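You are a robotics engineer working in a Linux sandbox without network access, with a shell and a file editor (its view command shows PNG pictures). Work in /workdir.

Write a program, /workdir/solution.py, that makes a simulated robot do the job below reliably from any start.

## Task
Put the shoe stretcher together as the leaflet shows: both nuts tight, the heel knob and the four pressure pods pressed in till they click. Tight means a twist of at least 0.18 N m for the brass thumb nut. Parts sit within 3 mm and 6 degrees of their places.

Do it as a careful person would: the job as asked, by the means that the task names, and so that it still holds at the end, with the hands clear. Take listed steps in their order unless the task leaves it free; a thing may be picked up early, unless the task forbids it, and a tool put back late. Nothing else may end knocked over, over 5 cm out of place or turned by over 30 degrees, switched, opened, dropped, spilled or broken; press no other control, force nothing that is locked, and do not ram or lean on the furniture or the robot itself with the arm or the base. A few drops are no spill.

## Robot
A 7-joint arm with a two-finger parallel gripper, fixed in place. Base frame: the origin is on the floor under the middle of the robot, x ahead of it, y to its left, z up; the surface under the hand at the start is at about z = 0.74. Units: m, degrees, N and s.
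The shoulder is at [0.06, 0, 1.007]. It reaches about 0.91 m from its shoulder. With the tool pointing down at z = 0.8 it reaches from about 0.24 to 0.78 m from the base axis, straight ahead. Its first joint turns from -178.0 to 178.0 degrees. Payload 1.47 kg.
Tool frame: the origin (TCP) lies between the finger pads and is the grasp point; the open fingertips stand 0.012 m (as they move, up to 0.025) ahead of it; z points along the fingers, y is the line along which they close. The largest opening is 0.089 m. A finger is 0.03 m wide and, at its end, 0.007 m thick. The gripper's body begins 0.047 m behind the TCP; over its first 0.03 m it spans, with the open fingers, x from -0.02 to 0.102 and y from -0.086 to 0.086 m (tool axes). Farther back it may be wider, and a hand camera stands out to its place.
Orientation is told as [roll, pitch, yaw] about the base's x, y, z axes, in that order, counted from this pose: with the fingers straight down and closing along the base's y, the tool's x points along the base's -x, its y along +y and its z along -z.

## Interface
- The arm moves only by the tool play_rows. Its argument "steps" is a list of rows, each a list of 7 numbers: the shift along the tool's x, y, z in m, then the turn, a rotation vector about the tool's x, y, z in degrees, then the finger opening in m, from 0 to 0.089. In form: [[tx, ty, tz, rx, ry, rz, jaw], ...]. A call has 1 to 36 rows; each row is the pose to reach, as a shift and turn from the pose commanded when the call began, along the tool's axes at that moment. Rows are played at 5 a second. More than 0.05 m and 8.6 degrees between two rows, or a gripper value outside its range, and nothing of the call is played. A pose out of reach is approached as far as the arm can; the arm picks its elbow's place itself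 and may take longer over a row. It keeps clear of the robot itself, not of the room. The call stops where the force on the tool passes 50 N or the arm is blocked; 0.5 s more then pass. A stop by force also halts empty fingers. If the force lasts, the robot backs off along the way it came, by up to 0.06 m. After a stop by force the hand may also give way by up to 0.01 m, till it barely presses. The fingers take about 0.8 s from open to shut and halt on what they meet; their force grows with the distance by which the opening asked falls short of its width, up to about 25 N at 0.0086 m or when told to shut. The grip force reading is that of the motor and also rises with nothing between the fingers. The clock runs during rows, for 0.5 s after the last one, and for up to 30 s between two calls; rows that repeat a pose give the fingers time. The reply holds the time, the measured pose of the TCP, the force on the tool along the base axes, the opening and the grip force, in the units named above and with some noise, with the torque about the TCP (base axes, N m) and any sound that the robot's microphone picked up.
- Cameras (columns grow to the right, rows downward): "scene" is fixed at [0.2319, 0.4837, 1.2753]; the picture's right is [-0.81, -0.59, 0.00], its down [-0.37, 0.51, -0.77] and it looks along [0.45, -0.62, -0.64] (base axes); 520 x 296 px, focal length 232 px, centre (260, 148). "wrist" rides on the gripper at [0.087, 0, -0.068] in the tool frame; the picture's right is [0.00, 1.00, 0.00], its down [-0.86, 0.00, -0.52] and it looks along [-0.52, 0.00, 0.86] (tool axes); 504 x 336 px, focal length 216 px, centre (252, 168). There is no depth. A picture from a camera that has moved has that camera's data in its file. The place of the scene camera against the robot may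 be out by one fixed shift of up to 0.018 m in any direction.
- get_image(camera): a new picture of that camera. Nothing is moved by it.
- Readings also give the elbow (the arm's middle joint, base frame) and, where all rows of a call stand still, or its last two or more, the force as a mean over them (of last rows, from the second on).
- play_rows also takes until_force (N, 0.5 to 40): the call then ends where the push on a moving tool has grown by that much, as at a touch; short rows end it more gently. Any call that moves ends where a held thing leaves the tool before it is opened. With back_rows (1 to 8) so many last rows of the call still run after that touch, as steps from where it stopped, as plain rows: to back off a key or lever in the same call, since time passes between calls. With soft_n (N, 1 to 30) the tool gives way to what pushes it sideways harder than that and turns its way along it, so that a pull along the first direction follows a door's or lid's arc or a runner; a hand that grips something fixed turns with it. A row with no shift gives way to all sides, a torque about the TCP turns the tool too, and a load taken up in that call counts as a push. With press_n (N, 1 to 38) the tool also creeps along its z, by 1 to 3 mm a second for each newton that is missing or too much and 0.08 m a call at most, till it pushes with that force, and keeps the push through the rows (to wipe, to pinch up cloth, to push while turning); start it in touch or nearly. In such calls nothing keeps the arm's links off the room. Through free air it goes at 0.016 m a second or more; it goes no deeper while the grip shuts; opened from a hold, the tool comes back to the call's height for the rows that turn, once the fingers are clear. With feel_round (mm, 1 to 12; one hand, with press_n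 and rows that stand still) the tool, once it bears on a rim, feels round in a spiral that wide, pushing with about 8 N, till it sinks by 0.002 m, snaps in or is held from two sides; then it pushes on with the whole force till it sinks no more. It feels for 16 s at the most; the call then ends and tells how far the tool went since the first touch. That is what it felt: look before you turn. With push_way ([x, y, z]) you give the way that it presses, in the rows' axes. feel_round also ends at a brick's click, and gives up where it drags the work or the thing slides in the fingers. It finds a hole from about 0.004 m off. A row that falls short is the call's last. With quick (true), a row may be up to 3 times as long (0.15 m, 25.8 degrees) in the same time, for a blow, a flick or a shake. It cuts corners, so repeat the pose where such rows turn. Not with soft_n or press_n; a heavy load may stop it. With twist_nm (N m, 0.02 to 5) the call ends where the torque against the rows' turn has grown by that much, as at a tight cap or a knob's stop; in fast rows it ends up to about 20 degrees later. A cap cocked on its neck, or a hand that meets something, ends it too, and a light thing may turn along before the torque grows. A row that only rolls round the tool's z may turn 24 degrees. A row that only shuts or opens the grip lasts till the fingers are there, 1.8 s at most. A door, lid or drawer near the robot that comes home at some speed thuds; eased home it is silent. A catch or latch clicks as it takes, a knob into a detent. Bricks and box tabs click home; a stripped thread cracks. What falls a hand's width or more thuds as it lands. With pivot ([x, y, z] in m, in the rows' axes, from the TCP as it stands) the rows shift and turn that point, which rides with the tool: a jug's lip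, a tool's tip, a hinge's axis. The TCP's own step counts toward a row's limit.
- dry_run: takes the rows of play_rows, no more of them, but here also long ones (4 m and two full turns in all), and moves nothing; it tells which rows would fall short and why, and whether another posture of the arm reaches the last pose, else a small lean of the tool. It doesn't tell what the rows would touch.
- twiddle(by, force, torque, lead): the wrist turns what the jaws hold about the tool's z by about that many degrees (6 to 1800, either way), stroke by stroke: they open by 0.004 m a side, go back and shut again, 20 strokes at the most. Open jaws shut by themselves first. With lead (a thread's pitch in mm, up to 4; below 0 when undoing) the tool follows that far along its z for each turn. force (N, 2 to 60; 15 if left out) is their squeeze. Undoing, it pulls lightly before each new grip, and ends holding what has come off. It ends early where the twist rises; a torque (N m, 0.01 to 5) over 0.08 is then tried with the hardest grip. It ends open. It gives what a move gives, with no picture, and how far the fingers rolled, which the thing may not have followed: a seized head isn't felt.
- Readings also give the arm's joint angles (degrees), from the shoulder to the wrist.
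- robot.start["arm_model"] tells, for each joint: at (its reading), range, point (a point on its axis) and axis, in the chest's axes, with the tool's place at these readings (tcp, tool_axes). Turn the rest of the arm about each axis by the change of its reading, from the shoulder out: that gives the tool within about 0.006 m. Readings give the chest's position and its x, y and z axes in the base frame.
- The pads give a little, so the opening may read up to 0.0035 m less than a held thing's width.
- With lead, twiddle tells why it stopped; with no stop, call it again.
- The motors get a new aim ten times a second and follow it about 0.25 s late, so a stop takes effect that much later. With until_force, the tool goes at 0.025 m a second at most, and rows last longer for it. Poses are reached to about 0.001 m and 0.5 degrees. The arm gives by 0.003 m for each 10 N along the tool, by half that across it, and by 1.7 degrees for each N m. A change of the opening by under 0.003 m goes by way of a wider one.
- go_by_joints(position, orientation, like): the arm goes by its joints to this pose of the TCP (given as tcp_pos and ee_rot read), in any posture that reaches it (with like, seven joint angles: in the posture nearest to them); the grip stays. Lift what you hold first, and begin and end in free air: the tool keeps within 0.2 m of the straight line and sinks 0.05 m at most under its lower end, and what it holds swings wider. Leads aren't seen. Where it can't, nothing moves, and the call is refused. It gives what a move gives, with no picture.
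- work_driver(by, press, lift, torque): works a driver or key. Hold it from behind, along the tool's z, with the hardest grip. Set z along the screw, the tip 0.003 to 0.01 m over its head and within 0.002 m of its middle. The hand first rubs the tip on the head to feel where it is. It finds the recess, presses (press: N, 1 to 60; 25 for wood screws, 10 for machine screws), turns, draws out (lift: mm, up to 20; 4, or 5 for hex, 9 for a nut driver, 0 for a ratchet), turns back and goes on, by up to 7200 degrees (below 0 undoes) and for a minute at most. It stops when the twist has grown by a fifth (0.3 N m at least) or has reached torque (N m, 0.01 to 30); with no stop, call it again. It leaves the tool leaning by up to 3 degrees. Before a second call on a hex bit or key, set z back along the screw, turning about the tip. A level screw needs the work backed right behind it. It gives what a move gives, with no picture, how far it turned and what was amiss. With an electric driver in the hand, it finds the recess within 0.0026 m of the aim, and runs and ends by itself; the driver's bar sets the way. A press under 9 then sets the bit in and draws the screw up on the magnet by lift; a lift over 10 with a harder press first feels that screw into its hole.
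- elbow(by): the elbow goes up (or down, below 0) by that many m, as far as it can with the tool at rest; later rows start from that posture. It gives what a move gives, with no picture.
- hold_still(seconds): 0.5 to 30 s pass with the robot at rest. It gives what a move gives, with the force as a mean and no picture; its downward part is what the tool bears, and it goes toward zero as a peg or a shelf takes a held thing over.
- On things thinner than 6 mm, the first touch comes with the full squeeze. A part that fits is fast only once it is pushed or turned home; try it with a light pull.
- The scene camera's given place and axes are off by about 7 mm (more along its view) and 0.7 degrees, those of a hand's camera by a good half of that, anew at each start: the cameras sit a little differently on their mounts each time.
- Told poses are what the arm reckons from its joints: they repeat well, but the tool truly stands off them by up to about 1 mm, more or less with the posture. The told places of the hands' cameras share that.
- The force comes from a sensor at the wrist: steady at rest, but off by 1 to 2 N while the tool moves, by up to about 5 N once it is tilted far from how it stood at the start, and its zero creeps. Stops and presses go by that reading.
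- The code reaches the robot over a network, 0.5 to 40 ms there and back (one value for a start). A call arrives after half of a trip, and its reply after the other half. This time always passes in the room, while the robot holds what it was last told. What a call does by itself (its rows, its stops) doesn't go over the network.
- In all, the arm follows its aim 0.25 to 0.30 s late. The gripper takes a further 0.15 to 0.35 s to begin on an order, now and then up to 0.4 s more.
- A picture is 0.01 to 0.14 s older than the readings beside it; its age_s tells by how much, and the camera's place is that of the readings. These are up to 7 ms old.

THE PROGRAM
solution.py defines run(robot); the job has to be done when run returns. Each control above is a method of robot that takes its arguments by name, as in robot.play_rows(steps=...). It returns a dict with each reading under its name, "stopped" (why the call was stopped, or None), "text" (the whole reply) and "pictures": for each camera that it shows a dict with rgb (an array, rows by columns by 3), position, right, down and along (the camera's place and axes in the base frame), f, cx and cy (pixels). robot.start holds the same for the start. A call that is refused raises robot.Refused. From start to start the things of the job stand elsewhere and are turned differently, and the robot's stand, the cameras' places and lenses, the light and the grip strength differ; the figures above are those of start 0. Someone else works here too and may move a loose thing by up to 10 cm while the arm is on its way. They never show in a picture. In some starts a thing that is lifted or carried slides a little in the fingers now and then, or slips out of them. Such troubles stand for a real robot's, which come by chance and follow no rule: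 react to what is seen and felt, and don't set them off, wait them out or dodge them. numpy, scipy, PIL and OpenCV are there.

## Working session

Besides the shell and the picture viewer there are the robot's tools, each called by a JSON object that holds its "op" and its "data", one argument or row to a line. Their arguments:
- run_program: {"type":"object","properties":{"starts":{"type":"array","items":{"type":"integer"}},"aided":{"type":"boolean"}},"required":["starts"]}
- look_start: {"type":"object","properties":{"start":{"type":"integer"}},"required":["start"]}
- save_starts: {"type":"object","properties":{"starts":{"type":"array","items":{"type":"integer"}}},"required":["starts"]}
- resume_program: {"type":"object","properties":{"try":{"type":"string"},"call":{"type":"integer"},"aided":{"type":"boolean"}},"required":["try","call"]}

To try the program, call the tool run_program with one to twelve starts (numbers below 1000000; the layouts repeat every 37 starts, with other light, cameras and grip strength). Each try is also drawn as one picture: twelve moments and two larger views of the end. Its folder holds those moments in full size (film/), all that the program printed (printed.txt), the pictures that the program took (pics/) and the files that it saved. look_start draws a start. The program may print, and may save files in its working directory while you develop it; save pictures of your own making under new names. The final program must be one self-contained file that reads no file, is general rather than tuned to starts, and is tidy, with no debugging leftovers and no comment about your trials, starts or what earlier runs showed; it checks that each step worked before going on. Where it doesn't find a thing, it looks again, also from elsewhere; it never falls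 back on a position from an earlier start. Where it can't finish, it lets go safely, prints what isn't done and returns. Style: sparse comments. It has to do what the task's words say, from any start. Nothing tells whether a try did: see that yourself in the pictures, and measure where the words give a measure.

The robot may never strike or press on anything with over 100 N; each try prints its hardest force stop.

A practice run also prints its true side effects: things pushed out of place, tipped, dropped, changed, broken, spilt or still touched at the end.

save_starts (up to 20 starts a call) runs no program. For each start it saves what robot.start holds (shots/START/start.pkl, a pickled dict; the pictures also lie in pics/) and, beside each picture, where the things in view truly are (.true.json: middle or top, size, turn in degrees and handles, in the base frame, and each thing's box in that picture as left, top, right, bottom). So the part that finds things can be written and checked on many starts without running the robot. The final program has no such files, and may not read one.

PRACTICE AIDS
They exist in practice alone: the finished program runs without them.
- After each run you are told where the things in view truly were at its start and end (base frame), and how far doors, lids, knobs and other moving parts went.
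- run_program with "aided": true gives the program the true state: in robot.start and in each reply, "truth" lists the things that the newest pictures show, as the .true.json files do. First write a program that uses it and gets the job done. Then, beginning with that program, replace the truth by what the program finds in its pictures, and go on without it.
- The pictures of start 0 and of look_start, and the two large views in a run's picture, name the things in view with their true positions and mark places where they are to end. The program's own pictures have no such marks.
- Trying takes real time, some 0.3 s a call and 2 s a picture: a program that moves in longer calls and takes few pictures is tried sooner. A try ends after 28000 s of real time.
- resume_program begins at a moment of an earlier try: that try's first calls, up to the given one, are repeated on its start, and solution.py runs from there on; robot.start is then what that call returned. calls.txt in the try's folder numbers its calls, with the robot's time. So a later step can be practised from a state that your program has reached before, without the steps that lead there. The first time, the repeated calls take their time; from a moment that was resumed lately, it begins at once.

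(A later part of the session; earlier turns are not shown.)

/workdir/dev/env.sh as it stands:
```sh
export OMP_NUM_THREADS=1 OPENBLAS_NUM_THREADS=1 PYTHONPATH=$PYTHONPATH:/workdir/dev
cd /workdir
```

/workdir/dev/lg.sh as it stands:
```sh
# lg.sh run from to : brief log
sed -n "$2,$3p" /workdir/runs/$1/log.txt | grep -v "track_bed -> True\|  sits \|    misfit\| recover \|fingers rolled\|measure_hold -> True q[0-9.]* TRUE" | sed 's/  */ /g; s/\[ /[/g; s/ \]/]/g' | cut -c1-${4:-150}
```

{"op": "run_program", "data": {
  "starts": [92,93,94,95,96,97,98,99,100],
  "aided": true
}}

```text
start 92: the program ran to its end; ended at 1514 s after 681 calls; force stops 0; side effects: none; picture: runs/028_start92/film.png
truly, at the start (base frame, m): stretcher bed middle [0.455, 0.3, 0.776], turned -49.0 degrees; brass wedge middle [0.271, 0.263, 0.753], turned -131.0 degrees; screw spindle middle [0.573, 0.339, 0.76], turned -41.0 degrees; heel block middle [0.254, 0.683, 0.762], turned 168.0 degrees; hinge link middle [0.748, 0.238, 0.754], turned -14.0 degrees; left toe block middle [0.239, 0.582, 0.758], turned -38.0 degrees; right toe block middle [0.228, 0.449, 0.758], turned -11.0 degrees; brass thumb nut middle [0.443, 0.159, 0.745], turned -174.0 degrees; orange pressure pod middle [0.44, 0.057, 0.75], turned -10.0 degrees; brass thumb nut middle [0.396, 0.198, 0.745], turned -145.0 degrees; orange pressure pod middle [0.703, 0.354, 0.75], turned -59.0 degrees; heel knob middle [0.796, 0.185, 0.751], turned -88.0 degrees; leaflet middle [0.581, 0.595, 0.873], turned -43.0 degrees; spindle rest middle [0.57, 0.341, 0.752], turned -41.0 degrees
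truly, at the end (base frame, m): stretcher bed middle [0.455, 0.3, 0.776], turned -49.0 degrees; brass wedge middle [0.505, 0.243, 0.768], turned -48.0 degrees; screw spindle middle [0.414, 0.346, 0.773], turned -49.0 degrees; heel block middle [0.387, 0.377, 0.777], turned -49.0 degrees; hinge link middle [0.471, 0.282, 0.794], turned -48.0 degrees; left toe block middle [0.531, 0.257, 0.773], turned -49.0 degrees; right toe block middle [0.488, 0.219, 0.773], turned -48.0 degrees; brass thumb nut middle [0.451, 0.265, 0.803], turned -53.0 degrees; brass thumb nut middle [0.49, 0.299, 0.803], turned -162.0 degrees; blue pressure pod middle [0.48, 0.232, 0.794], turned -82.0 degrees; heel knob middle [0.388, 0.375, 0.804], turned -79.0 degrees; leaflet middle [0.581, 0.596, 0.873], turned -43.0 degrees; spindle rest middle [0.571, 0.342, 0.752], turned -41.0 degrees
time 1514.4 pics 160 elbow 1.066 setbacks 1

start 93: the program ran to its end; ended at 1143 s after 571 calls; force stops 0; side effects: none; picture: runs/028_start93/film.png
truly, at the start (base frame, m): stretcher bed middle [0.432, 0.291, 0.776], turned 131.0 degrees; brass wedge middle [0.344, 0.507, 0.753], turned 137.0 degrees; screw spindle middle [0.536, 0.379, 0.76], turned -43.0 degrees; heel block middle [0.523, 0.506, 0.762], turned 101.0 degrees; hinge link middle [0.744, 0.18, 0.754], turned -47.0 degrees; left toe block middle [0.219, 0.52, 0.758], turned -70.0 degrees; right toe block middle [0.127, 0.4, 0.758], turned -33.0 degrees; brass thumb nut middle [0.65, -0.1, 0.745], turned 109.0 degrees; blue pressure pod middle [0.433, 0.128, 0.75], turned -57.0 degrees; orange pressure pod middle [0.79, 0.289, 0.75], turned -35.0 degrees; brass thumb nut middle [0.682, 0.221, 0.745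], turned -47.0 degrees; blue pressure pod middle [0.398, 0.168, 0.75], turned -10.0 degrees; orange pressure pod middle [0.638, 0.142, 0.75], turned 51.0 degrees; heel knob middle [0.674, 0.352, 0.751], turned 174.0 degrees; spindle rest middle [0.533, 0.38, 0.752], turned -43.0 degrees
truly, at the end (base frame, m): stretcher bed middle [0.432, 0.291, 0.776], turned 131.0 degrees; brass wedge middle [0.383, 0.348, 0.768], turned 132.0 degrees; screw spindle middle [0.472, 0.245, 0.773], turned 131.0 degrees; heel block middle [0.499, 0.214, 0.777], turned 131.0 degrees; hinge link middle [0.416, 0.309, 0.794], turned -49.0 degrees; left toe block middle [0.356, 0.335, 0.773], turned 131.0 degrees; right toe block middle [0.399, 0.373, 0.773], turned 131.0 degrees; brass thumb nut middle [0.436, 0.327, 0.803], turned 144.0 degrees; blue pressure pod middle [0.407, 0.36, 0.794], turned -83.0 degrees; orange pressure pod middle [0.377, 0.384, 0.794], turned -22.0 degrees; brass thumb nut middle [0.396, 0.292, 0.803], turned -60.0 degrees; blue pressure pod middle [0.368, 0.326, 0.794], turned -37.0 degrees; orange pressure pod middle [0.347, 0.358, 0.794], turned 119.0 degrees; heel knob middle [0.498, 0.216, 0.804], turned 170.0 degrees; spindle rest middle [0.533, 0.38, 0.752], turned -43.0 degrees; pod rack middle [0.589, 0.024, 0.747], turned -45.0 degrees
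time 1142.9 pics 138 elbow 1.0589 setbacks 0

start 94: the program ran to its end; ended at 1295 s after 655 calls; force stops 0; side effects: none; picture: runs/028_start94/film.png
truly, at the start (base frame, m): stretcher bed middle [0.397, 0.311, 0.776], turned 140.0 degrees; brass wedge middle [0.348, 0.677, 0.753], turned 85.0 degrees; screw spindle middle [0.428, 0.452, 0.76], turned -50.0 degrees; heel block middle [-0.003, 0.592, 0.762], turned -31.0 degrees; hinge link middle [0.661, 0.163, 0.754], turned -69.0 degrees; left toe block middle [0.212, 0.605, 0.758], turned -35.0 degrees; right toe block middle [0.151, 0.451, 0.758], turned -50.0 degrees; brass thumb nut middle [0.74, 0.26, 0.745], turned -83.0 degrees; blue pressure pod middle [0.405, 0.131, 0.75], turned -116.0 degrees; orange pressure pod middle [0.658, 0.303, 0.75], turned 44.0 degrees; brass thumb nut middle [0.686, 0.006, 0.745], turned -142.0 degrees; blue pressure pod middle [0.699, 0.222, 0.75], turned -46.0 degrees; orange pressure pod middle [0.328, 0.202, 0.75], turned 68.0 degrees; heel knob middle [0.622, 0.339, 0.751], turned -138.0 degrees; spindle rest middle [0.426, 0.454, 0.752], turned -50.0 degrees
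truly, at the end (base frame, m): stretcher bed middle [0.397, 0.311, 0.776], turned 140.0 degrees; brass wedge middle [0.34, 0.358, 0.768], turned 140.0 degrees; screw spindle middle [0.445, 0.271, 0.773], turned 141.0 degrees; heel block middle [0.476, 0.246, 0.777], turned 140.0 degrees; hinge link middle [0.379, 0.326, 0.794], turned 140.0 degrees; left toe block middle [0.315, 0.341, 0.773], turned 140.0 degrees; right toe block middle [0.352, 0.386, 0.773], turned 140.0 degrees; brass thumb nut middle [0.362, 0.306, 0.803], turned -90.0 degrees; blue pressure pod middle [0.328, 0.334, 0.794], turned -129.0 degrees; orange pressure pod middle [0.328, 0.394, 0.794], turned 17.0 degrees; brass thumb nut middle [0.395, 0.346, 0.803], turned -115.0 degrees; blue pressure pod middle [0.361, 0.374, 0.794], turned -72.0 degrees; orange pressure pod middle [0.302, 0.363, 0.794], turned 120.0 degrees; heel knob middle [0.474, 0.247, 0.804], turned -110.0 degrees; spindle rest middle [0.427, 0.455, 0.752], turned -49.0 degrees; link rest middle [0.661, 0.163, 0.745], turned -69.0 degrees
time 1295.0 pics 171 elbow 1.0661 setbacks 1

start 95: the program ran to its end; ended at 1356 s after 646 calls; force stops 0; side effects: none; picture: runs/028_start95/film.png
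truly, at the start (base frame, m): stretcher bed middle [0.414, 0.039, 0.776], turned -81.0 degrees; brass wedge middle [0.6, 0.393, 0.753], turned -142.0 degrees; screw spindle middle [0.543, 0.037, 0.76], turned -87.0 degrees; heel block middle [0.568, 0.264, 0.762], turned -20.0 degrees; hinge link middle [0.5, -0.338, 0.754], turned -64.0 degrees; left toe block middle [0.449, 0.336, 0.758], turned -105.0 degrees; right toe block middle [0.333, 0.301, 0.758], turned -117.0 degrees; brass thumb nut middle [0.327, -0.465, 0.745], turned 78.0 degrees; blue pressure pod middle [0.321, -0.164, 0.75], turned 24.0 degrees; orange pressure pod middle [0.415, -0.426, 0.748], turned 20.0 degrees; brass thumb nut middle [0.489, -0.191, 0.745], turned 113.0 degrees; blue pressure pod middle [0.389, -0.182, 0.75], turned -4.0 degrees; orange pressure pod middle [0.264, -0.039, 0.75], turned -88.0 degrees; heel knob middle [0.299, -0.209, 0.751], turned -27.0 degrees; spindle rest middle [0.542, 0.041, 0.752], turned -87.0 degrees
truly, at the end (base frame, m): stretcher bed middle [0.414, 0.039, 0.776], turned -81.0 degrees; brass wedge middle [0.425, -0.035, 0.768], turned -82.0 degrees; screw spindle middle [0.403, 0.1, 0.773], turned -81.0 degrees; heel block middle [0.397, 0.14, 0.777], turned -81.0 degrees; hinge link middle [0.418, 0.016, 0.794], turned -81.0 degrees; left toe block middle [0.456, -0.037, 0.773], turned -81.0 degrees; right toe block middle [0.399, -0.047, 0.773], turned -80.0 degrees; brass thumb nut middle [0.392, 0.011, 0.803], turned 111.0 degrees; blue pressure pod middle [0.399, -0.032, 0.794], turned 22.0 degrees; orange pressure pod middle [0.412, -0.069, 0.794], turned 54.0 degrees; brass thumb nut middle [0.443, 0.02, 0.803], turned 114.0 degrees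; blue pressure pod middle [0.45, -0.023, 0.794], turned -1.0 degrees; orange pressure pod middle [0.451, -0.062, 0.794], turned -84.0 degrees; heel knob middle [0.398, 0.138, 0.804], turned 27.0 degrees; spindle rest middle [0.542, 0.041, 0.752], turned -87.0 degrees
time 1356.4 pics 161 elbow 1.0339 setbacks 0

start 96: the program ran to its end; ended at 1310 s after 639 calls; force stops 0; side effects: none; picture: runs/028_start96/film.png
truly, at the start (base frame, m): stretcher bed middle [0.437, 0.406, 0.776], turned -44.0 degrees; brass wedge middle [0.361, 0.638, 0.753], turned 132.0 degrees; screw spindle middle [0.539, 0.454, 0.76], turned -45.0 degrees; heel block middle [0.151, 0.767, 0.762], turned 24.0 degrees; hinge link middle [0.65, 0.189, 0.754], turned -79.0 degrees; left toe block middle [0.193, 0.627, 0.758], turned -25.0 degrees; right toe block middle [0.114, 0.521, 0.758], turned -20.0 degrees; brass thumb nut middle [0.748, 0.203, 0.745], turned -1.0 degrees; blue pressure pod middle [0.602, 0.491, 0.75], turned -176.0 degrees; orange pressure pod middle [0.56, 0.233, 0.75], turned -147.0 degrees; brass thumb nut middle [0.532, 0.037, 0.745], turned -168.0 degrees; blue pressure pod middle [0.651, 0.287, 0.75], turned -14.0 degrees
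truly, at the end (base frame, m): stretcher bed middle [0.437, 0.406, 0.776], turned -44.0 degrees; brass wedge middle [0.491, 0.354, 0.768], turned -44.0 degrees; screw spindle middle [0.394, 0.448, 0.773], turned -44.0 degrees; heel block middle [0.364, 0.477, 0.777], turned -44.0 degrees; hinge link middle [0.455, 0.389, 0.794], turned -45.0 degrees; left toe block middle [0.517, 0.369, 0.773], turned -44.0 degrees; right toe block middle [0.477, 0.327, 0.773], turned -44.0 degrees; brass thumb nut middle [0.473, 0.408, 0.803], turned -8.0 degrees; blue pressure pod middle [0.505, 0.377, 0.794], turned 123.0 degrees; brass thumb nut middle [0.437, 0.37, 0.803], turned 179.0 degrees; blue pressure pod middle [0.469, 0.34, 0.794], turned -44.0 degrees; heel knob middle [0.366, 0.476, 0.804], turned 89.0 degrees; spindle rest middle [0.537, 0.456, 0.752], turned -44.0 degrees; leaflet middle [0.749, 0.624, 0.873], turned -28.0 degrees
time 1310.0 pics 164 elbow 1.0562 setbacks 0

start 97: the program ran to its end; ended at 1244 s after 600 calls; force stops 0; side effects: none; picture: runs/028_start97/film.png
truly, at the start (base frame, m): stretcher bed middle [0.395, -0.004, 0.776], turned -82.0 degrees; brass wedge middle [0.694, 0.233, 0.753], turned 101.0 degrees; screw spindle middle [0.589, -0.006, 0.76], turned -75.0 degrees; heel block middle [0.557, 0.253, 0.762], turned -136.0 degrees; hinge link middle [0.457, -0.251, 0.754], turned -102.0 degrees; left toe block middle [0.44, 0.293, 0.758], turned -104.0 degrees; right toe block middle [0.304, 0.261, 0.758], turned -67.0 degrees; brass thumb nut middle [0.501, -0.385, 0.745], turned 135.0 degrees; blue pressure pod middle [0.333, -0.261, 0.75], turned 53.0 degrees; orange pressure pod middle [0.415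, -0.331, 0.75], turned 102.0 degrees; brass thumb nut middle [0.277, -0.236, 0.745], turned -179.0 degrees; blue pressure pod middle [0.251, -0.372, 0.75], turned 140.0 degrees; orange pressure pod middle [0.491, -0.435, 0.75], turned -5.0 degrees; heel knob middle [0.613, -0.449, 0.751], turned -28.0 degrees; spindle rest middle [0.588, -0.003, 0.752], turned -75.0 degrees; link rest middle [0.457, -0.251, 0.745], turned -102.0 degrees
truly, at the end (base frame, m): stretcher bed middle [0.395, -0.004, 0.776], turned -82.0 degrees; brass wedge middle [0.406, -0.077, 0.768], turned -81.0 degrees; screw spindle middle [0.386, 0.057, 0.773], turned -81.0 degrees; heel block middle [0.38, 0.098, 0.777], turned -81.0 degrees; hinge link middle [0.398, -0.027, 0.794], turned -82.0 degrees; left toe block middle [0.435, -0.081, 0.773], turned -82.0 degrees; right toe block middle [0.379, -0.089, 0.773], turned -81.0 degrees; brass thumb nut middle [0.373, -0.031, 0.803], turned 119.0 degrees; brass thumb nut middle [0.424, -0.023, 0.803], turned 171.0 degrees; blue pressure pod middle [0.379, -0.075, 0.794], turned 159.0 degrees; heel knob middle [0.38, 0.096, 0.804], turned -6.0 degrees; spindle rest middle [0.588, -0.003, 0.752], turned -74.0 degrees
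time 1244.0 pics 150 elbow 1.066 setbacks 0

start 98: the program ran to its end; ended at 1220 s after 576 calls; force stops 0; side effects: none; picture: runs/028_start98/film.png
truly, at the start (base frame, m): stretcher bed middle [0.435, 0.097, 0.776], turned -81.0 degrees; brass wedge middle [0.574, 0.246, 0.753], turned 133.0 degrees; screw spindle middle [0.554, 0.036, 0.76], turned -90.0 degrees; heel block middle [0.608, 0.379, 0.762], turned -25.0 degrees; hinge link middle [0.479, -0.13, 0.754], turned -110.0 degrees; left toe block middle [0.493, 0.386, 0.758], turned -115.0 degrees; right toe block middle [0.312, 0.409, 0.758], turned -80.0 degrees; brass thumb nut middle [0.526, -0.357, 0.745], turned -98.0 degrees; blue pressure pod middle [0.477, -0.236, 0.75], turned 114.0 degrees; orange pressure pod middle [0.466, -0.32, 0.75], turned 162.0 degrees; brass thumb nut middle [0.648, 0.03, 0.745], turned 101.0 degrees; blue pressure pod middle [0.407, -0.147, 0.75], turned 36.0 degrees; orange pressure pod middle [0.342, -0.157, 0.75], turned 129.0 degrees; heel knob middle [0.302, -0.09, 0.751], turned -3.0 degrees; link rest middle [0.479, -0.13, 0.745], turned -110.0 degrees; pod rack middle [0.333, -0.25, 0.747], turned -90.0 degrees
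truly, at the end (base frame, m): stretcher bed middle [0.435, 0.097, 0.776], turned -81.0 degrees; brass wedge middle [0.447, 0.023, 0.768], turned -80.0 degrees; screw spindle middle [0.426, 0.158, 0.773], turned -81.0 degrees; heel block middle [0.42, 0.198, 0.777], turned -81.0 degrees; hinge link middle [0.439, 0.074, 0.794], turned -81.0 degrees; left toe block middle [0.477, 0.02, 0.773], turned -81.0 degrees; right toe block middle [0.419, 0.011, 0.773], turned -81.0 degrees; brass thumb nut middle [0.413, 0.069, 0.803], turned -105.0 degrees; blue pressure pod middle [0.42, 0.025, 0.794], turned 114.0 degrees; brass thumb nut middle [0.465, 0.077, 0.803], turned 94.0 degrees; heel knob middle [0.42, 0.196, 0.804], turned 19.0 degrees; spindle rest middle [0.553, 0.04, 0.752], turned -90.0 degrees; leaflet middle [0.798, 0.111, 0.873], turned -87.0 degrees; link rest middle [0.479, -0.13, 0.745], turned -110.0 degrees
time 1219.8 pics 138 elbow 1.1149 setbacks 0

start 99: the program ran to its end; ended at 1227 s after 591 calls; force stops 0; side effects: none; picture: runs/028_start99/film.png
truly, at the start (base frame, m): stretcher bed middle [0.497, -0.083, 0.776], turned -91.0 degrees; brass wedge middle [0.692, 0.098, 0.753], turned 162.0 degrees; screw spindle middle [0.607, 0.0, 0.76], turned -95.0 degrees; heel block middle [0.621, 0.282, 0.762], turned -29.0 degrees; hinge link middle [0.505, -0.381, 0.754], turned -107.0 degrees; left toe block middle [0.473, 0.321, 0.758], turned -71.0 degrees; right toe block middle [0.368, 0.158, 0.758], turned -93.0 degrees; brass thumb nut middle [0.683, -0.215, 0.745], turned 76.0 degrees; blue pressure pod middle [0.414, -0.527, 0.75], turned -109.0 degrees; orange pressure pod middle [0.353, 0.021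, 0.75], turned -170.0 degrees; brass thumb nut middle [0.299, -0.155, 0.745], turned -108.0 degrees; blue pressure pod middle [0.37, -0.193, 0.75], turned 174.0 degrees; orange pressure pod middle [0.574, -0.441, 0.75], turned 52.0 degrees; heel knob middle [0.468, -0.443, 0.751], turned -161.0 degrees; spindle rest middle [0.606, 0.004, 0.752], turned -95.0 degrees; leaflet middle [0.867, -0.071, 0.873], turned -87.0 degrees
truly, at the end (base frame, m): stretcher bed middle [0.497, -0.083, 0.776], turned -91.0 degrees; brass wedge middle [0.497, -0.158, 0.768], turned -90.0 degrees; screw spindle middle [0.498, -0.022, 0.773], turned -91.0 degrees; heel block middle [0.499, 0.019, 0.777], turned -91.0 degrees; hinge link middle [0.498, -0.107, 0.794], turned -90.0 degrees; left toe block middle [0.526, -0.166, 0.773], turned -90.0 degrees; right toe block middle [0.467, -0.165, 0.773], turned -91.0 degrees; brass thumb nut middle [0.523, -0.107, 0.803], turned 55.0 degrees; blue pressure pod middle [0.47, -0.151, 0.794], turned -107.0 degrees; brass thumb nut middle [0.471, -0.107, 0.803], turned -115.0 degrees; blue pressure pod middle [0.523, -0.151, 0.794], turned 159.0 degrees; heel knob middle [0.499, 0.017, 0.804], turned -119.0 degrees; spindle rest middle [0.606, 0.004, 0.752], turned -95.0 degrees; leaflet middle [0.867, -0.071, 0.873], turned -87.0 degrees
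time 1227.4 pics 139 elbow 1.1222 setbacks 0

start 100: the program ran to its end; ended at 1179 s after 595 calls; force stops 0; side effects: none; picture: runs/028_start100/film.png
truly, at the start (base frame, m): stretcher bed middle [0.424, 0.343, 0.776], turned -48.0 degrees; brass wedge middle [0.22, 0.276, 0.753], turned 137.0 degrees; screw spindle middle [0.572, 0.355, 0.76], turned -40.0 degrees; heel block middle [0.273, 0.643, 0.762], turned 68.0 degrees; hinge link middle [0.77, 0.213, 0.754], turned -79.0 degrees; left toe block middle [0.192, 0.538, 0.758], turned -55.0 degrees; right toe block middle [0.144, 0.457, 0.758], turned -37.0 degrees; brass thumb nut middle [0.717, 0.117, 0.745], turned 71.0 degrees; blue pressure pod middle [0.613, 0.17, 0.75], turned -75.0 degrees; orange pressure pod middle [0.408, 0.149, 0.75], turned 122.0 degrees; brass thumb nut middle [0.627, 0.419, 0.745], turned -84.0 degrees; blue pressure pod middle [0.672, 0.078, 0.75], turned 57.0 degrees; orange pressure pod middle [0.311, 0.218, 0.75], turned 33.0 degrees; heel knob middle [0.503, 0.108, 0.751], turned 104.0 degrees; pod rack middle [0.589, 0.024, 0.747], turned -45.0 degrees
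truly, at the end (base frame, m): stretcher bed middle [0.424, 0.343, 0.776], turned -48.0 degrees; brass wedge middle [0.473, 0.288, 0.768], turned -48.0 degrees; screw spindle middle [0.383, 0.39, 0.773], turned -48.0 degrees; heel block middle [0.356, 0.42, 0.777], turned -48.0 degrees; hinge link middle [0.44, 0.325, 0.794], turned -49.0 degrees; left toe block middle [0.5, 0.3, 0.773], turned -49.0 degrees; right toe block middle [0.457, 0.263, 0.773], turned -48.0 degrees; brass thumb nut middle [0.42, 0.308, 0.803], turned 64.0 degrees; brass thumb nut middle [0.459, 0.342, 0.803], turned -87.0 degrees; blue pressure pod middle [0.449, 0.275, 0.794], turned 88.0 degrees; heel knob middle [0.357, 0.419, 0.804], turned 115.0 degrees; spindle rest middle [0.569, 0.357, 0.752], turned -40.0 degrees; leaflet middle [0.705, 0.611, 0.873], turned -37.0 degrees
time 1178.8 pics 145 elbow 1.0812 setbacks 1
```

```bash
cd /workdir && . dev/env.sh; cat dev/nuts.py; python dev/nuts.py 028; grep -h "!!" runs/028*/log.txt | cut -c1-160
```

```text
import glob,re,sys
for r in sorted(glob.glob('/workdir/runs/'+sys.argv[1]+'*')):
    L=open(r+'/log.txt').read().split('\n')
    out=[]; y=None; pend=None; N=0
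    for l in L:
        if ' tighten ' in l and '!!' not in l: pend=y; out.append('|')
        m=re.search(r"pick -> N(\S+)",l)
        if m: N=m.group(1)
        m=re.search(r"rolled': (-?\d+).0, 'strokes': (\d+)",l)
        if m: out.append(m.group(1)+'/'+m.group(2)+'T'*('torque asked' in l))
        m=re.search(r"wring -> 0(\S+) (\w)",l)
        if m: out.append(m.group(1)+m.group(2))
        m=re.search(r"misfit.* yaw (\S+)",l)
        if m:
            y=float(m.group(1))
            if pend is not None: out.append(f'D{(y-pend+180)%360-180:.0f}'); pend=None
    T='\n'.join(L)
    print(r.split('start')[1],'N',N,'snaps',T.count('snap'),'slips',T.count('left the tool'),'!!',T.count('!!'),'crack'*('crack' in T),' '.join(out)[:220])
100 N 28.3 snaps 5 slips 0 !! 1  | 1090/7 900/6 132/3T .12T .28T .28T .28T .28T .28T .28T .28T D-16 | 1050/7 890/6 206/4T .12T .28T .28T .28T .28T .28T .28T .28T D-18
92 N 21.8 snaps 5 slips 1 !! 1  | 1050/7 930/6 184/4T .12T .28F .28F .28F .28F .28F .28F .28F .18T D-17 | 1070/7 .12F .12F D-78 | 1100/7 900/6 134/3T .12T .28F .28F .28F .28F .28F .28F .28F .18T D-19
93 N 27.8 snaps 5 slips 0 !! 0  | 1040/7 900/6 206/4T .12T .28T .28T .28T .28T .28T .28T .28T D-15 | 1060/7 900/6 183/4T .12T .28T .28T .28T .28T .28T .28T .28T D-19
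94 N 27.5 snaps 5 slips 2 !! 1  | 1040/7 900/6 206/4T .12T .28T .28T .28T .28T .28T .28T .28T D-18 | 1030/7 900/6 231/4T .12T .28T .28T .28T .28T .28T .28T .28T D-21
95 N 28.4 snaps 5 slips 0 !! 0  | 1040/7 900/6 205/4T .12T .28T .28F .28T .28F .28T .28T .28T D-19 | 1090/7 900/6 131/3T .12T .28T .28T .28T .28T .28T .28T .28T D-18
96 N 28.7 snaps 5 slips 0 !! 0  | 1070/7 900/6 183/4T .12T .28T .28T .28T .28T .28T .28F .28T D-22 | 1030/7 900/6 233/4T .12T .28T .28T .28T .28T .28T .28F .28F D-22
97 N 24.6 snaps 5 slips 0 !! 0  | 1030/7 890/6 232/4T .12T .28T .28T .28T .28F .28F .28T .28T D-19 | 1070/7 900/6 183/4T .12T .28T .28T .28T .28F .28F .28T .28T D-20
98 N 22.1 snaps 5 slips 0 !! 0  | 1050/7 900/6 206/4T .12T .28F .28T .28F .28T .28T .28F .28F D-18 | 1030/7 890/6 232/4T .12T .28T .28T .28T .28T .28T .28F .28T D-17
99 N 27.9 snaps 5 slips 0 !! 0  | 1090/7 900/6 183/4T .12T .28T .28T .28T .28F .28F .28T .28T D-20 | 1100/7 900/6 134/3T .12T .28F .28T .28T .28T .28T .28T .28T D-21
  77.9 c37 #18    !! pick Setback it is no longer where it was
 842.1 c366 #88    !! tighten UpsideDown its thread does not take
 700.9 c337 #94    !! pick Setback it is no longer where it was
```

View /workdir/runs/028_start92/film.png

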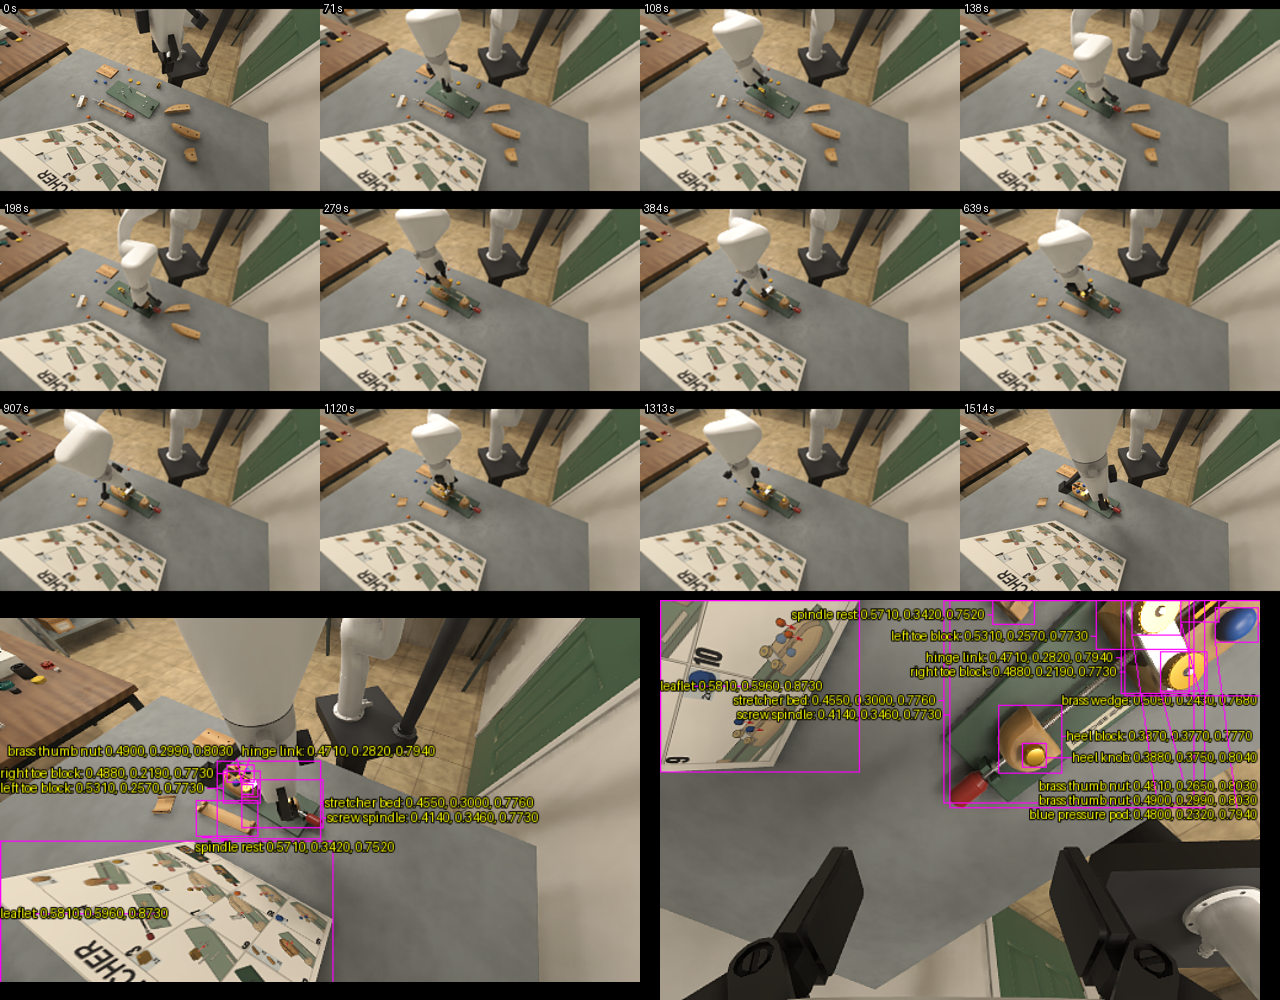

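```bash
cd /workdir && n=$(grep -n "left the tool" runs/028_start92/log.txt | cut -d: -f1); sh dev/lg.sh 028_start92 $((n-6)) $((n+6)) 190; echo ...; n=$(grep -n "!! tighten" runs/028_start92/log.txt | cut -d: -f1); sh dev/lg.sh 028_start92 $((n-16)) $((n+45)) 170; echo; grep -B3 -A3 "left the tool" runs/028_start94/log.txt | cut -c1-170; cat runs/028*/printed.txt | sort | uniq -c | head -20
```

```text
 670.0 c295 #72 misfit -> [0.5 0.] TRUE d[-0.1 0.3 -0.4] yaw -163.0 tilt 0 
 670.0 c295 #72 bring ======== thumb nut
 676.0 c301 #75 inspect -> [442. 160. 5.] 170 thumb nut [442. 159. 5.] t0 q0.86 
 676.0 c301 #75 find -> [442.2 159.3 5.4] yaw -0.4 tilt 0.0 q0.86 TRUE d[0.8 -0.3 -0.4] yaw -174.0 tilt 0 
 676.0 c301 #75 plan -> w26 (0, 0)>(0, 0) at [-0. -0. 22.] g39,39 SEAT 
 691.3 c310 #77 pick -> N21.9 gap 25.5 off [0.7 -0. -0.1] [-0.1 0.1 0.1] 
 693.9 c311 #77 ~ [450.9 264.2 115.7] g0.0 stopped in row 8: the held thing left the tool 
 695.1 c312 #77 release at [24.2 -25.9 88.5] yaw 74.9 tilt 0.2 F[-0.1 -0.1 -0.5]
 703.9 c320 #80 inspect -> [451. 265. 0.] 260 thumb nut [433. 201. 5.] t0 q0.85 
 709.8 c326 #83 inspect -> [433. 201. 5.] 170 thumb nut [433. 202. 5.] t0 q0.76 
...
 703.9 c320 #80 inspect -> [451. 265. 0.] 260 thumb nut [433. 201. 5.] t0 q0.85 
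 709.8 c326 #83 inspect -> [433. 201. 5.] 170 thumb nut [433. 202. 5.] t0 q0.76 
 709.8 c326 #83 find -> [432.7 201.7 5.4] yaw -1.2 tilt 0.0 q0.76 TRUE d[0.3 -0.7 -0.4] yaw 67.0 tilt 180 
 709.8 c326 #83 plan -> w26 (0, 0)>(0, 0) at [-0. -0. 22.] g39,39 SEAT 
 723.3 c335 #85 pick -> N22.1 gap 25.5 off [-0.2 0. -0.7] [0. -0.1 -0.4] 
 733.3 c343 #86 release at [23.6 -25.8 64.4] yaw 89.9 tilt 0.2 F[0.1 0.3 -0.5]
 740.0 c349 #88 misfit -> [1.1 0.] TRUE d[-0.4 -1. -0.4] yaw 44.0 tilt 180 
 740.0 c349 #88 tighten 
 826.8 c360 #88 wring -> 0.12 False j7 136.9 
 840.6 c365 #88 wring -> 0.12 False j7 135.7 
 842.1 c366 #88 !! tighten UpsideDown its thread does not take
 848.0 c373 #91 inspect -> [451. 266. 63.] 170 thumb nut [452. 265. 63.] t0 q0.69 [6.5s]
 848.0 c373 #91 find -> [451.7 264.8 62.8] yaw 1.8 tilt 0.0 q0.69 TRUE d[0.3 0.2 0.2] yaw -13.0 tilt 180 [6.5s]
 848.0 c373 #91 plan -> w26 (-25, 0)>(65, 0) at [-4. -0. 23.3] g39,39 regrasp [380. 230. 13.1] yaw -60.0 tilt 90.0 
 866.4 c382 #93 pick -> N21.7 gap 25.3 off [0.2 0.9 -1.3] [0.5 0.1 -0.1] 
 874.4 c385 #94 ~ [372.2 246.3 26.3] g25.3 stopped in row 12: touch 
 874.4 c385 #94 release at [-2.1 -101. 13.5] yaw -101.7 tilt 90.0 F[-1.2 -0.7 1.4]
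 884.2 c393 #97 inspect -> [380. 230. 14.] 170 thumb nut [381. 230. 13.] t90 q0.76 
 884.2 c393 #97 find -> [380.9 230.2 13.1] yaw 120.1 tilt 90.0 q0.76 TRUE d[0.1 -0.2 -0.1] yaw 30.0 tilt 90 
 884.2 c393 #97 plan -> w26 (65, 0)>(-25, 0) at [-4. 0. 21.9] g39,39 SEAT 
 902.2 c402 #99 pick -> N21.8 gap 25.3 off [0.7 -0. 1.3] [-0.1 -0. -0.2] 
 914.8 c410 #100 ~ [461. 273.8 89.1] g25.3 stopped in row 9: touch 
 914.8 c410 #100 release at [23.5 -25.8 64.] yaw -90.3 tilt 0.3 F[-1.1 0.2 -0.3]
 921.4 c416 #102 misfit -> [0.1 5.4] TRUE d[-0.3 -0.3 0.2] yaw -34.0 tilt 0 
 921.4 c416 #102 tighten 
1088.4 c428 #102 ~ [451. 265.7 85.1] g25.3 stopped in row 13: the torque grew by the amount asked 
1090.0 c429 #102 wring -> 0.12 True j7 111.9 
1105.7 c434 #102 wring -> 0.28 False j7 135.1 
1121.8 c439 #102 wring -> 0.28 False j7 136.6 
1137.4 c444 #102 wring -> 0.28 False j7 136.1 
1152.3 c449 #102 wring -> 0.28 False j7 136.5 
1167.9 c454 #102 wring -> 0.28 False j7 135.0 
1184.2 c459 #102 wring -> 0.28 False j7 136.7 
1199.5 c464 #102 wring -> 0.28 False j7 135.5 
1212.3 c468 #102 ~ [450.9 264.7 85.5] g25.3 stopped in row 27: the torque grew by the amount asked 
1213.9 c469 #102 wring -> 0.18 True j7 126.4 
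1219.2 c474 #104 misfit -> [0.5 0.] TRUE d[0.2 0.7 -0.4] yaw -53.0 tilt 0 
1219.2 c474 #104 bring ======== heel knob
1227.2 c480 #107 inspect -> [796. 187. 11.] 170 heel knob [796. 186. 11.] t0 q0.83 
1227.2 c480 #107 find -> [796.1 186.2 11.4] yaw 3.3 tilt 0.0 q0.83 TRUE d[-0.1 -1.2 -0.4] yaw -88.0 tilt 0 
1227.2 c480 #107 plan -> w20 (10, 0)>(10, 0) at [0.9 -0. 23.5] g33,33 SEAT 
1240.6 c489 #109 pick -> N22.2 gap 20.0 off [-0.3 0.1 -0.] [0.2 -0.2 0.] 
1254.0 c497 #110 release at [-100. -0.5 54.1] yaw 74.9 tilt 0.4 F[0.3 0.2 0.]

 322.5 c181 #57   find -> [660.8 163.1  14.1] yaw 21.1 tilt 0.0 q0.83 TRUE d[ 0.2 -0.1 -0.1] yaw -69.0 tilt 0 
 322.5 c181 #57   plan -> w24 (5, 0)>(5, 0) at [-0.   0.  20.4] g28,37 SEAT 
 337.4 c190 #59   pick -> N28.3 gap 24.2 off [-0.1  0.1  0.6] [-0.1  0.1 -0.2] 
 340.1 c191 #59     ~ [548.3 266.4  95.8] g0.0 stopped in row 10: the held thing left the tool 
 340.1 c191 #59   recover 
 341.4 c192 #59    release at [-147.4  -62.9   71.7] yaw 74.4 tilt 1.3 F[ 0.  -0.4  0.2]
 350.5 c200 #62     track_bed -> True [-0.1  0.2] -0.08 
--
 987.2 c432 #110   find -> [622.2 339.1  11.4] yaw 2.4 tilt 0.0 q0.70 TRUE d[-0.2 -0.1 -0.4] yaw -138.0 tilt 0 
 987.2 c432 #110   plan -> w20 (0, 0)>(0, 0) at [-0.  -0.  20.6] g33,33 SEAT 
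1002.2 c441 #112   pick -> N27.9 gap 19.5 off [ 0.8 -0.2  0.9] [ 0.4  0.  -0.4] 
1004.8 c442 #112     ~ [521.4 280.5  97.4] g0.0 stopped in row 9: the held thing left the tool 
1004.8 c442 #112   recover 
1006.0 c443 #112    release at [-115.2  -55.4   62.2] yaw -104.8 tilt 1.1 F[0.3 0.1 0. ]
1015.1 c451 #115     track_bed -> True [-0.1  0.1] -0.09 
      1 time 1142.9 pics 138 elbow 1.0589 setbacks 0
      1 time 1178.8 pics 145 elbow 1.0812 setbacks 1
      1 time 1219.8 pics 138 elbow 1.1149 setbacks 0
      1 time 1227.4 pics 139 elbow 1.1222 setbacks 0
      1 time 1244.0 pics 150 elbow 1.066 setbacks 0
      1 time 1295.0 pics 171 elbow 1.0661 setbacks 1
      1 time 1310.0 pics 164 elbow 1.0562 setbacks 0
      1 time 1356.4 pics 161 elbow 1.0339 setbacks 0
      1 time 1514.4 pics 160 elbow 1.066 setbacks 1
```

```bash
cd /workdir && cat dev/src/a_geo.py dev/src/b_shapes.py
```

```text
"""Assembles the shoe stretcher. Lengths are in mm, angles in degrees, z counts from the table."""
from collections import deque, namedtuple
from contextlib import suppress
from functools import cache
from itertools import product, takewhile

import cv2
import numpy as np
from numpy.linalg import inv, norm
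from scipy.ndimage import maximum_filter1d
from scipy.spatial import ConvexHull
from scipy.spatial.transform import Rotation

TABLE = np.array([0.0, 0.0, 740.0])
SHOULDER = np.array([60.0, 0.0, 0.0])
UP = np.array([0.0, 0.0, 1.0])
OPEN = 89.0
LIFT = 45


class Unfinished(Exception):
    """A step cannot be done."""


class Setback(Exception):
    """An attempt has failed; another may work."""


# ---------------------------------------------------------------- geometry

def pose(turn=(0, 0, 0), at=(0, 0, 0)):
    T = np.eye(4)
    T[:3, :3] = cv2.Rodrigues(np.radians(np.asarray(turn, float)))[0]
    T[:3, 3] = at
    return T


def shift(x, y, z):
    return pose(at=(x, y, z))


def rx(angle):
    return pose((angle, 0, 0))


def ry(angle):
    return pose((0, angle, 0))


def rz(angle):
    return pose((0, 0, angle))


def turn_of(T):
    return Rotation.from_matrix(T[:3, :3]).as_rotvec(degrees=True)


def apply(T, points):
    return np.asarray(points) @ T[:3, :3].T + T[:3, 3]


def wrap(angle):
    return (angle + 180) % 360 - 180


def bearing(v):
    return np.degrees(np.arctan2(v[1], v[0]))


def between(a, b):
    return np.degrees(np.arccos(np.clip(np.dot(a, b) / norm(a) / norm(b), -1, 1)))


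def swing(a, b):
    """The shortest turn that takes direction a to direction b."""
    axis = np.cross(a, b)
    axis = axis / norm(axis) if norm(axis) > 1e-9 else np.array([0.0, 1.0, 0.0])
    return pose(axis * between(a, b))


def about(point, T):
    return shift(*point) @ T @ shift(*-np.asarray(point))


def apart(A, B):
    """The distance between two poses, a degree counting as a mm."""
    step = inv(A) @ B
    return max(norm(step[:3, 3]), norm(turn_of(step)))


def box(xs, ys, zs):
    return np.array(list(product(xs, ys, zs)), float)


def ring(x, y, z, radius, count=20):
    a = np.linspace(0, 2 * np.pi, count, endpoint=False)
    return np.c_[x + radius * np.cos(a), y + radius * np.sin(a), np.full(count, float(z))]


def lathe(*profile, x=0, y=0):
    return np.vstack([ring(x, y, z, radius) for radius, z in profile])


def disc(radius):
    return cv2.getStructuringElement(cv2.MORPH_ELLIPSE, (2 * radius + 1, 2 * radius + 1))


# ---------------------------------------------------------------- the things and the hand

class Shape:
    """Convex pieces, plus flat marks (holes, slots, labels) given as (corners, normal, shade).

    It may be set down in any of its rests, or in a lean, given with the number of the rest that it
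    topples into. It may also be found in one of its perches.
    """

    def __init__(self, name, colour, pieces, steel=(), marks=(), grips=(), rests=((0, 0, 0),), leans=(), perches=(),
                 axis=None, twins=((0, 0, 0),)):
        self.name, self.colour, self.marks, self.grips = name, colour, list(marks), list(grips)
        self.coloured = len(pieces)
        hulls = [ConvexHull(p) for p in [*pieces, *steel]]
        self.pieces = [h.points[h.vertices] for h in hulls]
        self.planes = [np.unique(h.equations.round(5), axis=0) for h in hulls]
        self.points = np.vstack(self.pieces)
        self.middle = (self.points.min(0) + self.points.max(0)) / 2
        self.radius = norm(self.points - self.middle, axis=1).max()
        self.sight = max(170, 2.15 * self.radius)
        self.axis = None if axis is None else np.array(axis, float)
        self.twins = [about(self.middle, pose(t)) for t in twins]
        self.rests, self.perches = ([self.laid(pose(t)) for t in turns] for turns in (rests, perches))
        self.landings = [*zip(self.rests, range(len(rests))), *((self.laid(pose(t)), rest) for t, rest in leans)]

    def laid(self, T):
        """T moved so that the thing touches z = 0 with its middle over the origin."""
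        x, y, _ = apply(T, self.middle)
        return shift(-x, -y, -apply(T, self.points)[:, 2].min()) @ T


def hole(x, y, z, radius, facing=1, shade=-1):
    return ring(x, y, z, radius), UP * facing, shade


def mirror(points):
    return np.asarray(points) * [1, -1, 1]


def slab(length, width, height, edge):
    a = np.radians([0, 30, 60, 90])
    corner = np.array([(np.cos(u) * np.cos(v), np.sin(u) * np.cos(v), np.sin(v)) for u in a for v in a])
    corner = (corner - 1) * edge + np.array([length, width, height]) / 2
    return np.vstack([corner * s for s in box(*[(-1, 1)] * 3)]) + UP * height / 2


def plug(name, colour, pieces, width, waist, tilts, shaky_tilts):
    return Shape(name, colour, [*pieces, *STEM.pieces], axis=UP, grips=[(box([0], [0], waist), Y, width)],
                 rests=np.outer(tilts, Y), perches=np.outer(shaky_tilts, Y))


def heel_block():
    def side(levels, inner):
        return np.array([point for z, r in levels for point in [(0.81 * r, inner, z), (0.81 * r, r, z), *(
            (-r * np.cos(a), r * np.sin(a), z) for a in np.linspace(np.arcsin(inner / r), np.pi / 2, 8))]])

    levels = [(0, 24.8), (6, 27.1), (25, 26.3), (37.3, 24.5), (45, 19.7)]
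    leg, roof = side(levels, 4.9), side(levels[2:], 0)
    return Shape('heel block', 'wood', [leg, mirror(leg), np.vstack([roof, mirror(roof)])],
                 marks=[hole(0, 0, 45, 2.9), hole(0, 15, 0, 3.2, -1), hole(0, -15, 0, 3.2, -1),
                        (box([21.7], (-4.9, 4.9), (4, 25.5)), X, -1), (box((-24, 20), (-4.9, 4.9), [0]), -UP, -1)],
                 rests=[UPRIGHT, OVER, (0, 92, 0), (92, 0, 0), (-92, 0, 0), (0, -92, 0)],
                 grips=[(box((2, 10), [0], (10, 20)), Y, 54), (box((-10, 10), (-10, 10), [22.5]), UP, 45),
                        (box([-2.3], (-6, 6), (10, 26)), X, 48)])


def toe_block(name, side):
    plan = np.array([(0, 0), (0, 35.6), (50, 41), (75, 39.9), (97, 36), (115, 29.3), (130, 20.4), (140, 11.2),
                     (145, 4), (145, 0)])
    levels = [(0, .978, .943), (11, 1, 1), (22.3, .964, .968), (32, .88, .89), (36, .827, .77)]
    body = np.vstack([np.c_[plan * (a, b) - (14, 17), np.full(len(plan), z)] for z, a, b in levels])
    return Shape(name, 'wood', [body * (1, side, 1)],
                 marks=[hole(0, 0, 36, 3.2), hole(44, 0, 36, 2.9), hole(82, -6 * side, 36, 2.9),
                        hole(0, 0, 0, 3.2, -1), hole(64, -6 * side, 0, 3.2, -1)],
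                 rests=[UPRIGHT, OVER, X * 90 * side], perches=[X * -96 * side, Y * -90],
                 leans=[(X * 35 * side, 0), (X * -39 * side, 0), (X * 125 * side, 2)],
                 grips=[(box((36, 56), [3 * side], (12, 26)), Y, 40),
                        (box((25, 70), (-11 * side, 7 * side), [18]), UP, 36)])


X, Y = np.eye(3)[:2]
UPRIGHT, OVER = (0, 0, 0), (0, 180, 0)
PEG = 8
STEM = Shape('peg', 'steel', [], steel=[lathe((1.7, 0), (2.8, 1.5), (2.8, PEG))])
PINS = [(x, y * side, top) for x, y, top in [(24, 26, 71.5), (88, 20, 22.7), (-100, 15, 27.6)] for side in (1, -1)]
BED = Shape('stretcher bed', 'green',
            [slab(330.3, 115, 14.8, 4.5), *(box((-154.5, -145.5), (5 * s, 11.8 * s), (14, 40.6)) for s in (1, -1))],
            steel=[box((65.3, 84.3), (-1.8, 1.8), (15, 20.5)),
                   *(lathe((2.9, 15), (2.9, top), x=x, y=y) for x, y, top in PINS)],
            marks=[(box((-70.3, 0.1), (-51.2, -38.8), [15]), UP, 1), *(hole(*pin, 2.9, shade=1) for pin in PINS[2:])])
WEDGE = Shape('wedge', 'brass',
              [box((-20, 13), (-8, 8), (0, 13.6)), *(box((-20, 13), (4.3 * s, 8 * s), (0, 27)) for s in (1, -1)),
               np.vstack([box((8.7, 13), (-8, 8), (0, 27)), box([20], (-3.8, 3.8), (0, 27))])],
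              marks=[(box((-20, 8.7), (-4.3, 4.3), [27]), UP, -1), (box((-10, 10), (-2.2, 2.2), [0]), -UP, -1),
                     (np.vstack([box((-20, 13), (-8, 8), [27]), box([20], (-3.8, 3.8), [27])]), UP, 0)],
              rests=[UPRIGHT, OVER, (90, 0, 0), (-90, 0, 0), (0, -90, 0), (0, 90, 0)],
              grips=[(box((-10, 10), [0], (7, 20)), Y, 16.5), (box([0], (-2, 2), (5, 20)), X, 40),
                     (box((-10, 10), (-4, 4), [13.5]), UP, 27)])
HEEL = heel_block()
LEFT_TOE, RIGHT_TOE = toe_block('left toe block', 1), toe_block('right toe block', -1)
LINK = Shape('link', 'steel', [], steel=[slab(77.8, 23.6, 7, 1)],
             marks=[hole(x, 0, z, 3.2, facing) for x in (-26, 26) for z, facing in [(7, 1), (0, -1)]],
             twins=[UPRIGHT, OVER, (180, 0, 0), (0, 0, 180)], grips=[(box((-12, 12), [0], (1, 6)), Y, 24)])
NUT = Shape('thumb nut', 'brass', [lathe((12.7, 0), (13.1, 1.5), (13.1, 9.3), (12.7, 10.8))],
            marks=[hole(0, 0, 10.8, 2.9), hole(0, 0, 0, 2.9, -1)], axis=UP, rests=[UPRIGHT, (0, 90, 0)],
            grips=[(box([0], [0], (1, 10)), Y, 26)])
KNOB = plug('heel knob', 'brass', [lathe((9.6, 13.7), (9.6, 21), (7.6, 22.8)), lathe((6.8, PEG), (6.8, 14))],
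            20, (14, 21), (0, 64, 90, 103), (115, 180))
BLUE = plug('blue pod', 'blue', [lathe((10.3, 7.8), (10.3, 15.6), (8.2, 19), (4, 21))],
            21, (8, 16), (0, 42, 90, 103), (122, 153, 180))
ORANGE = plug('orange pod', 'orange', [lathe((7.8, 7.8), (7.8, 16), (6.4, 19.2), (3.4, 21))],
              16, (8, 16), (0, 90, 103), (52, 115, 151, 180))
SPINDLE = Shape('spindle', 'red', [apply(ry(90), lathe((8, -140.5), (12.8, -134.7), (12.8, -103.5), (8.9, -95.3)))],
                steel=[apply(ry(90), lathe((r, a), (r, b))) for r, a, b in [(3.7, -95.3, 140.5), (7.5, -78.3, -73)]],
                axis=X, grips=[(box([-18], [0], [0]), Y, 8)])
SPINDLE.rests = [SPINDLE.laid(ry(2.1))]
CRADLED = [shift(0, 0, 20), shift(0, 0, 33)]
RACK = Shape('pod rack', 'wood', [box((-69, 69), (-43, 43), (0, 14))])
SPINDLE_REST = Shape('spindle rest', 'wood', [box((-90, 90), (-18, 18), (0, 6)),
                                              *(box((80 * s, 90 * s), (-18, 18), (0, 24)) for s in (1, -1))])
LINK_REST = Shape('link rest', 'wood', [box((-30, 30), (-22, 22), (0, 4)),
                                        *(box((19 * s, 25 * s), (-25, 25), (0, 11)) for s in (1, -1))])
LEAFLET = Shape('leaflet', 'paper', [np.vstack([box((-8, 185), (-220, 220), [0]), box([185], (-220, 220), [265])])])
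PARTS = [WEDGE, SPINDLE, HEEL, LEFT_TOE, RIGHT_TOE, LINK, NUT, KNOB, BLUE, ORANGE]
PLUGS, PAIRS = (KNOB, BLUE, ORANGE), (NUT, BLUE, ORANGE)
SHAPES = [*PARTS, BED, RACK, SPINDLE_REST, LINK_REST]


def tip(gap):
    """How far the fingertips stand ahead of the TCP."""
    return np.sqrt(55 ** 2 - (gap / 2 - 9) ** 2) - 30


def fingers(gap):
    sections = [[(0, 0), (7.5, 0), (0, -9), (7.5, -9)], [(0, -7), (12, -7), (0, -38), (14, -38)],
                [(0, -37), (19, -38), (36, -57), (42, -75), (0, -75)]]
    return [np.array([(x, side * (gap / 2 + y), tip(gap) + z) for y, z in section for x in (-16, 16)])
            for section in sections for side in (1, -1)]


def tool_pose(reading):
    T = shift(*np.array(reading['tcp_pos']) * 1000 - TABLE)
    T[:3, :3] = Rotation.from_euler('xyz', reading['ee_rot'], degrees=True).as_matrix()
    return T @ ry(180)
```

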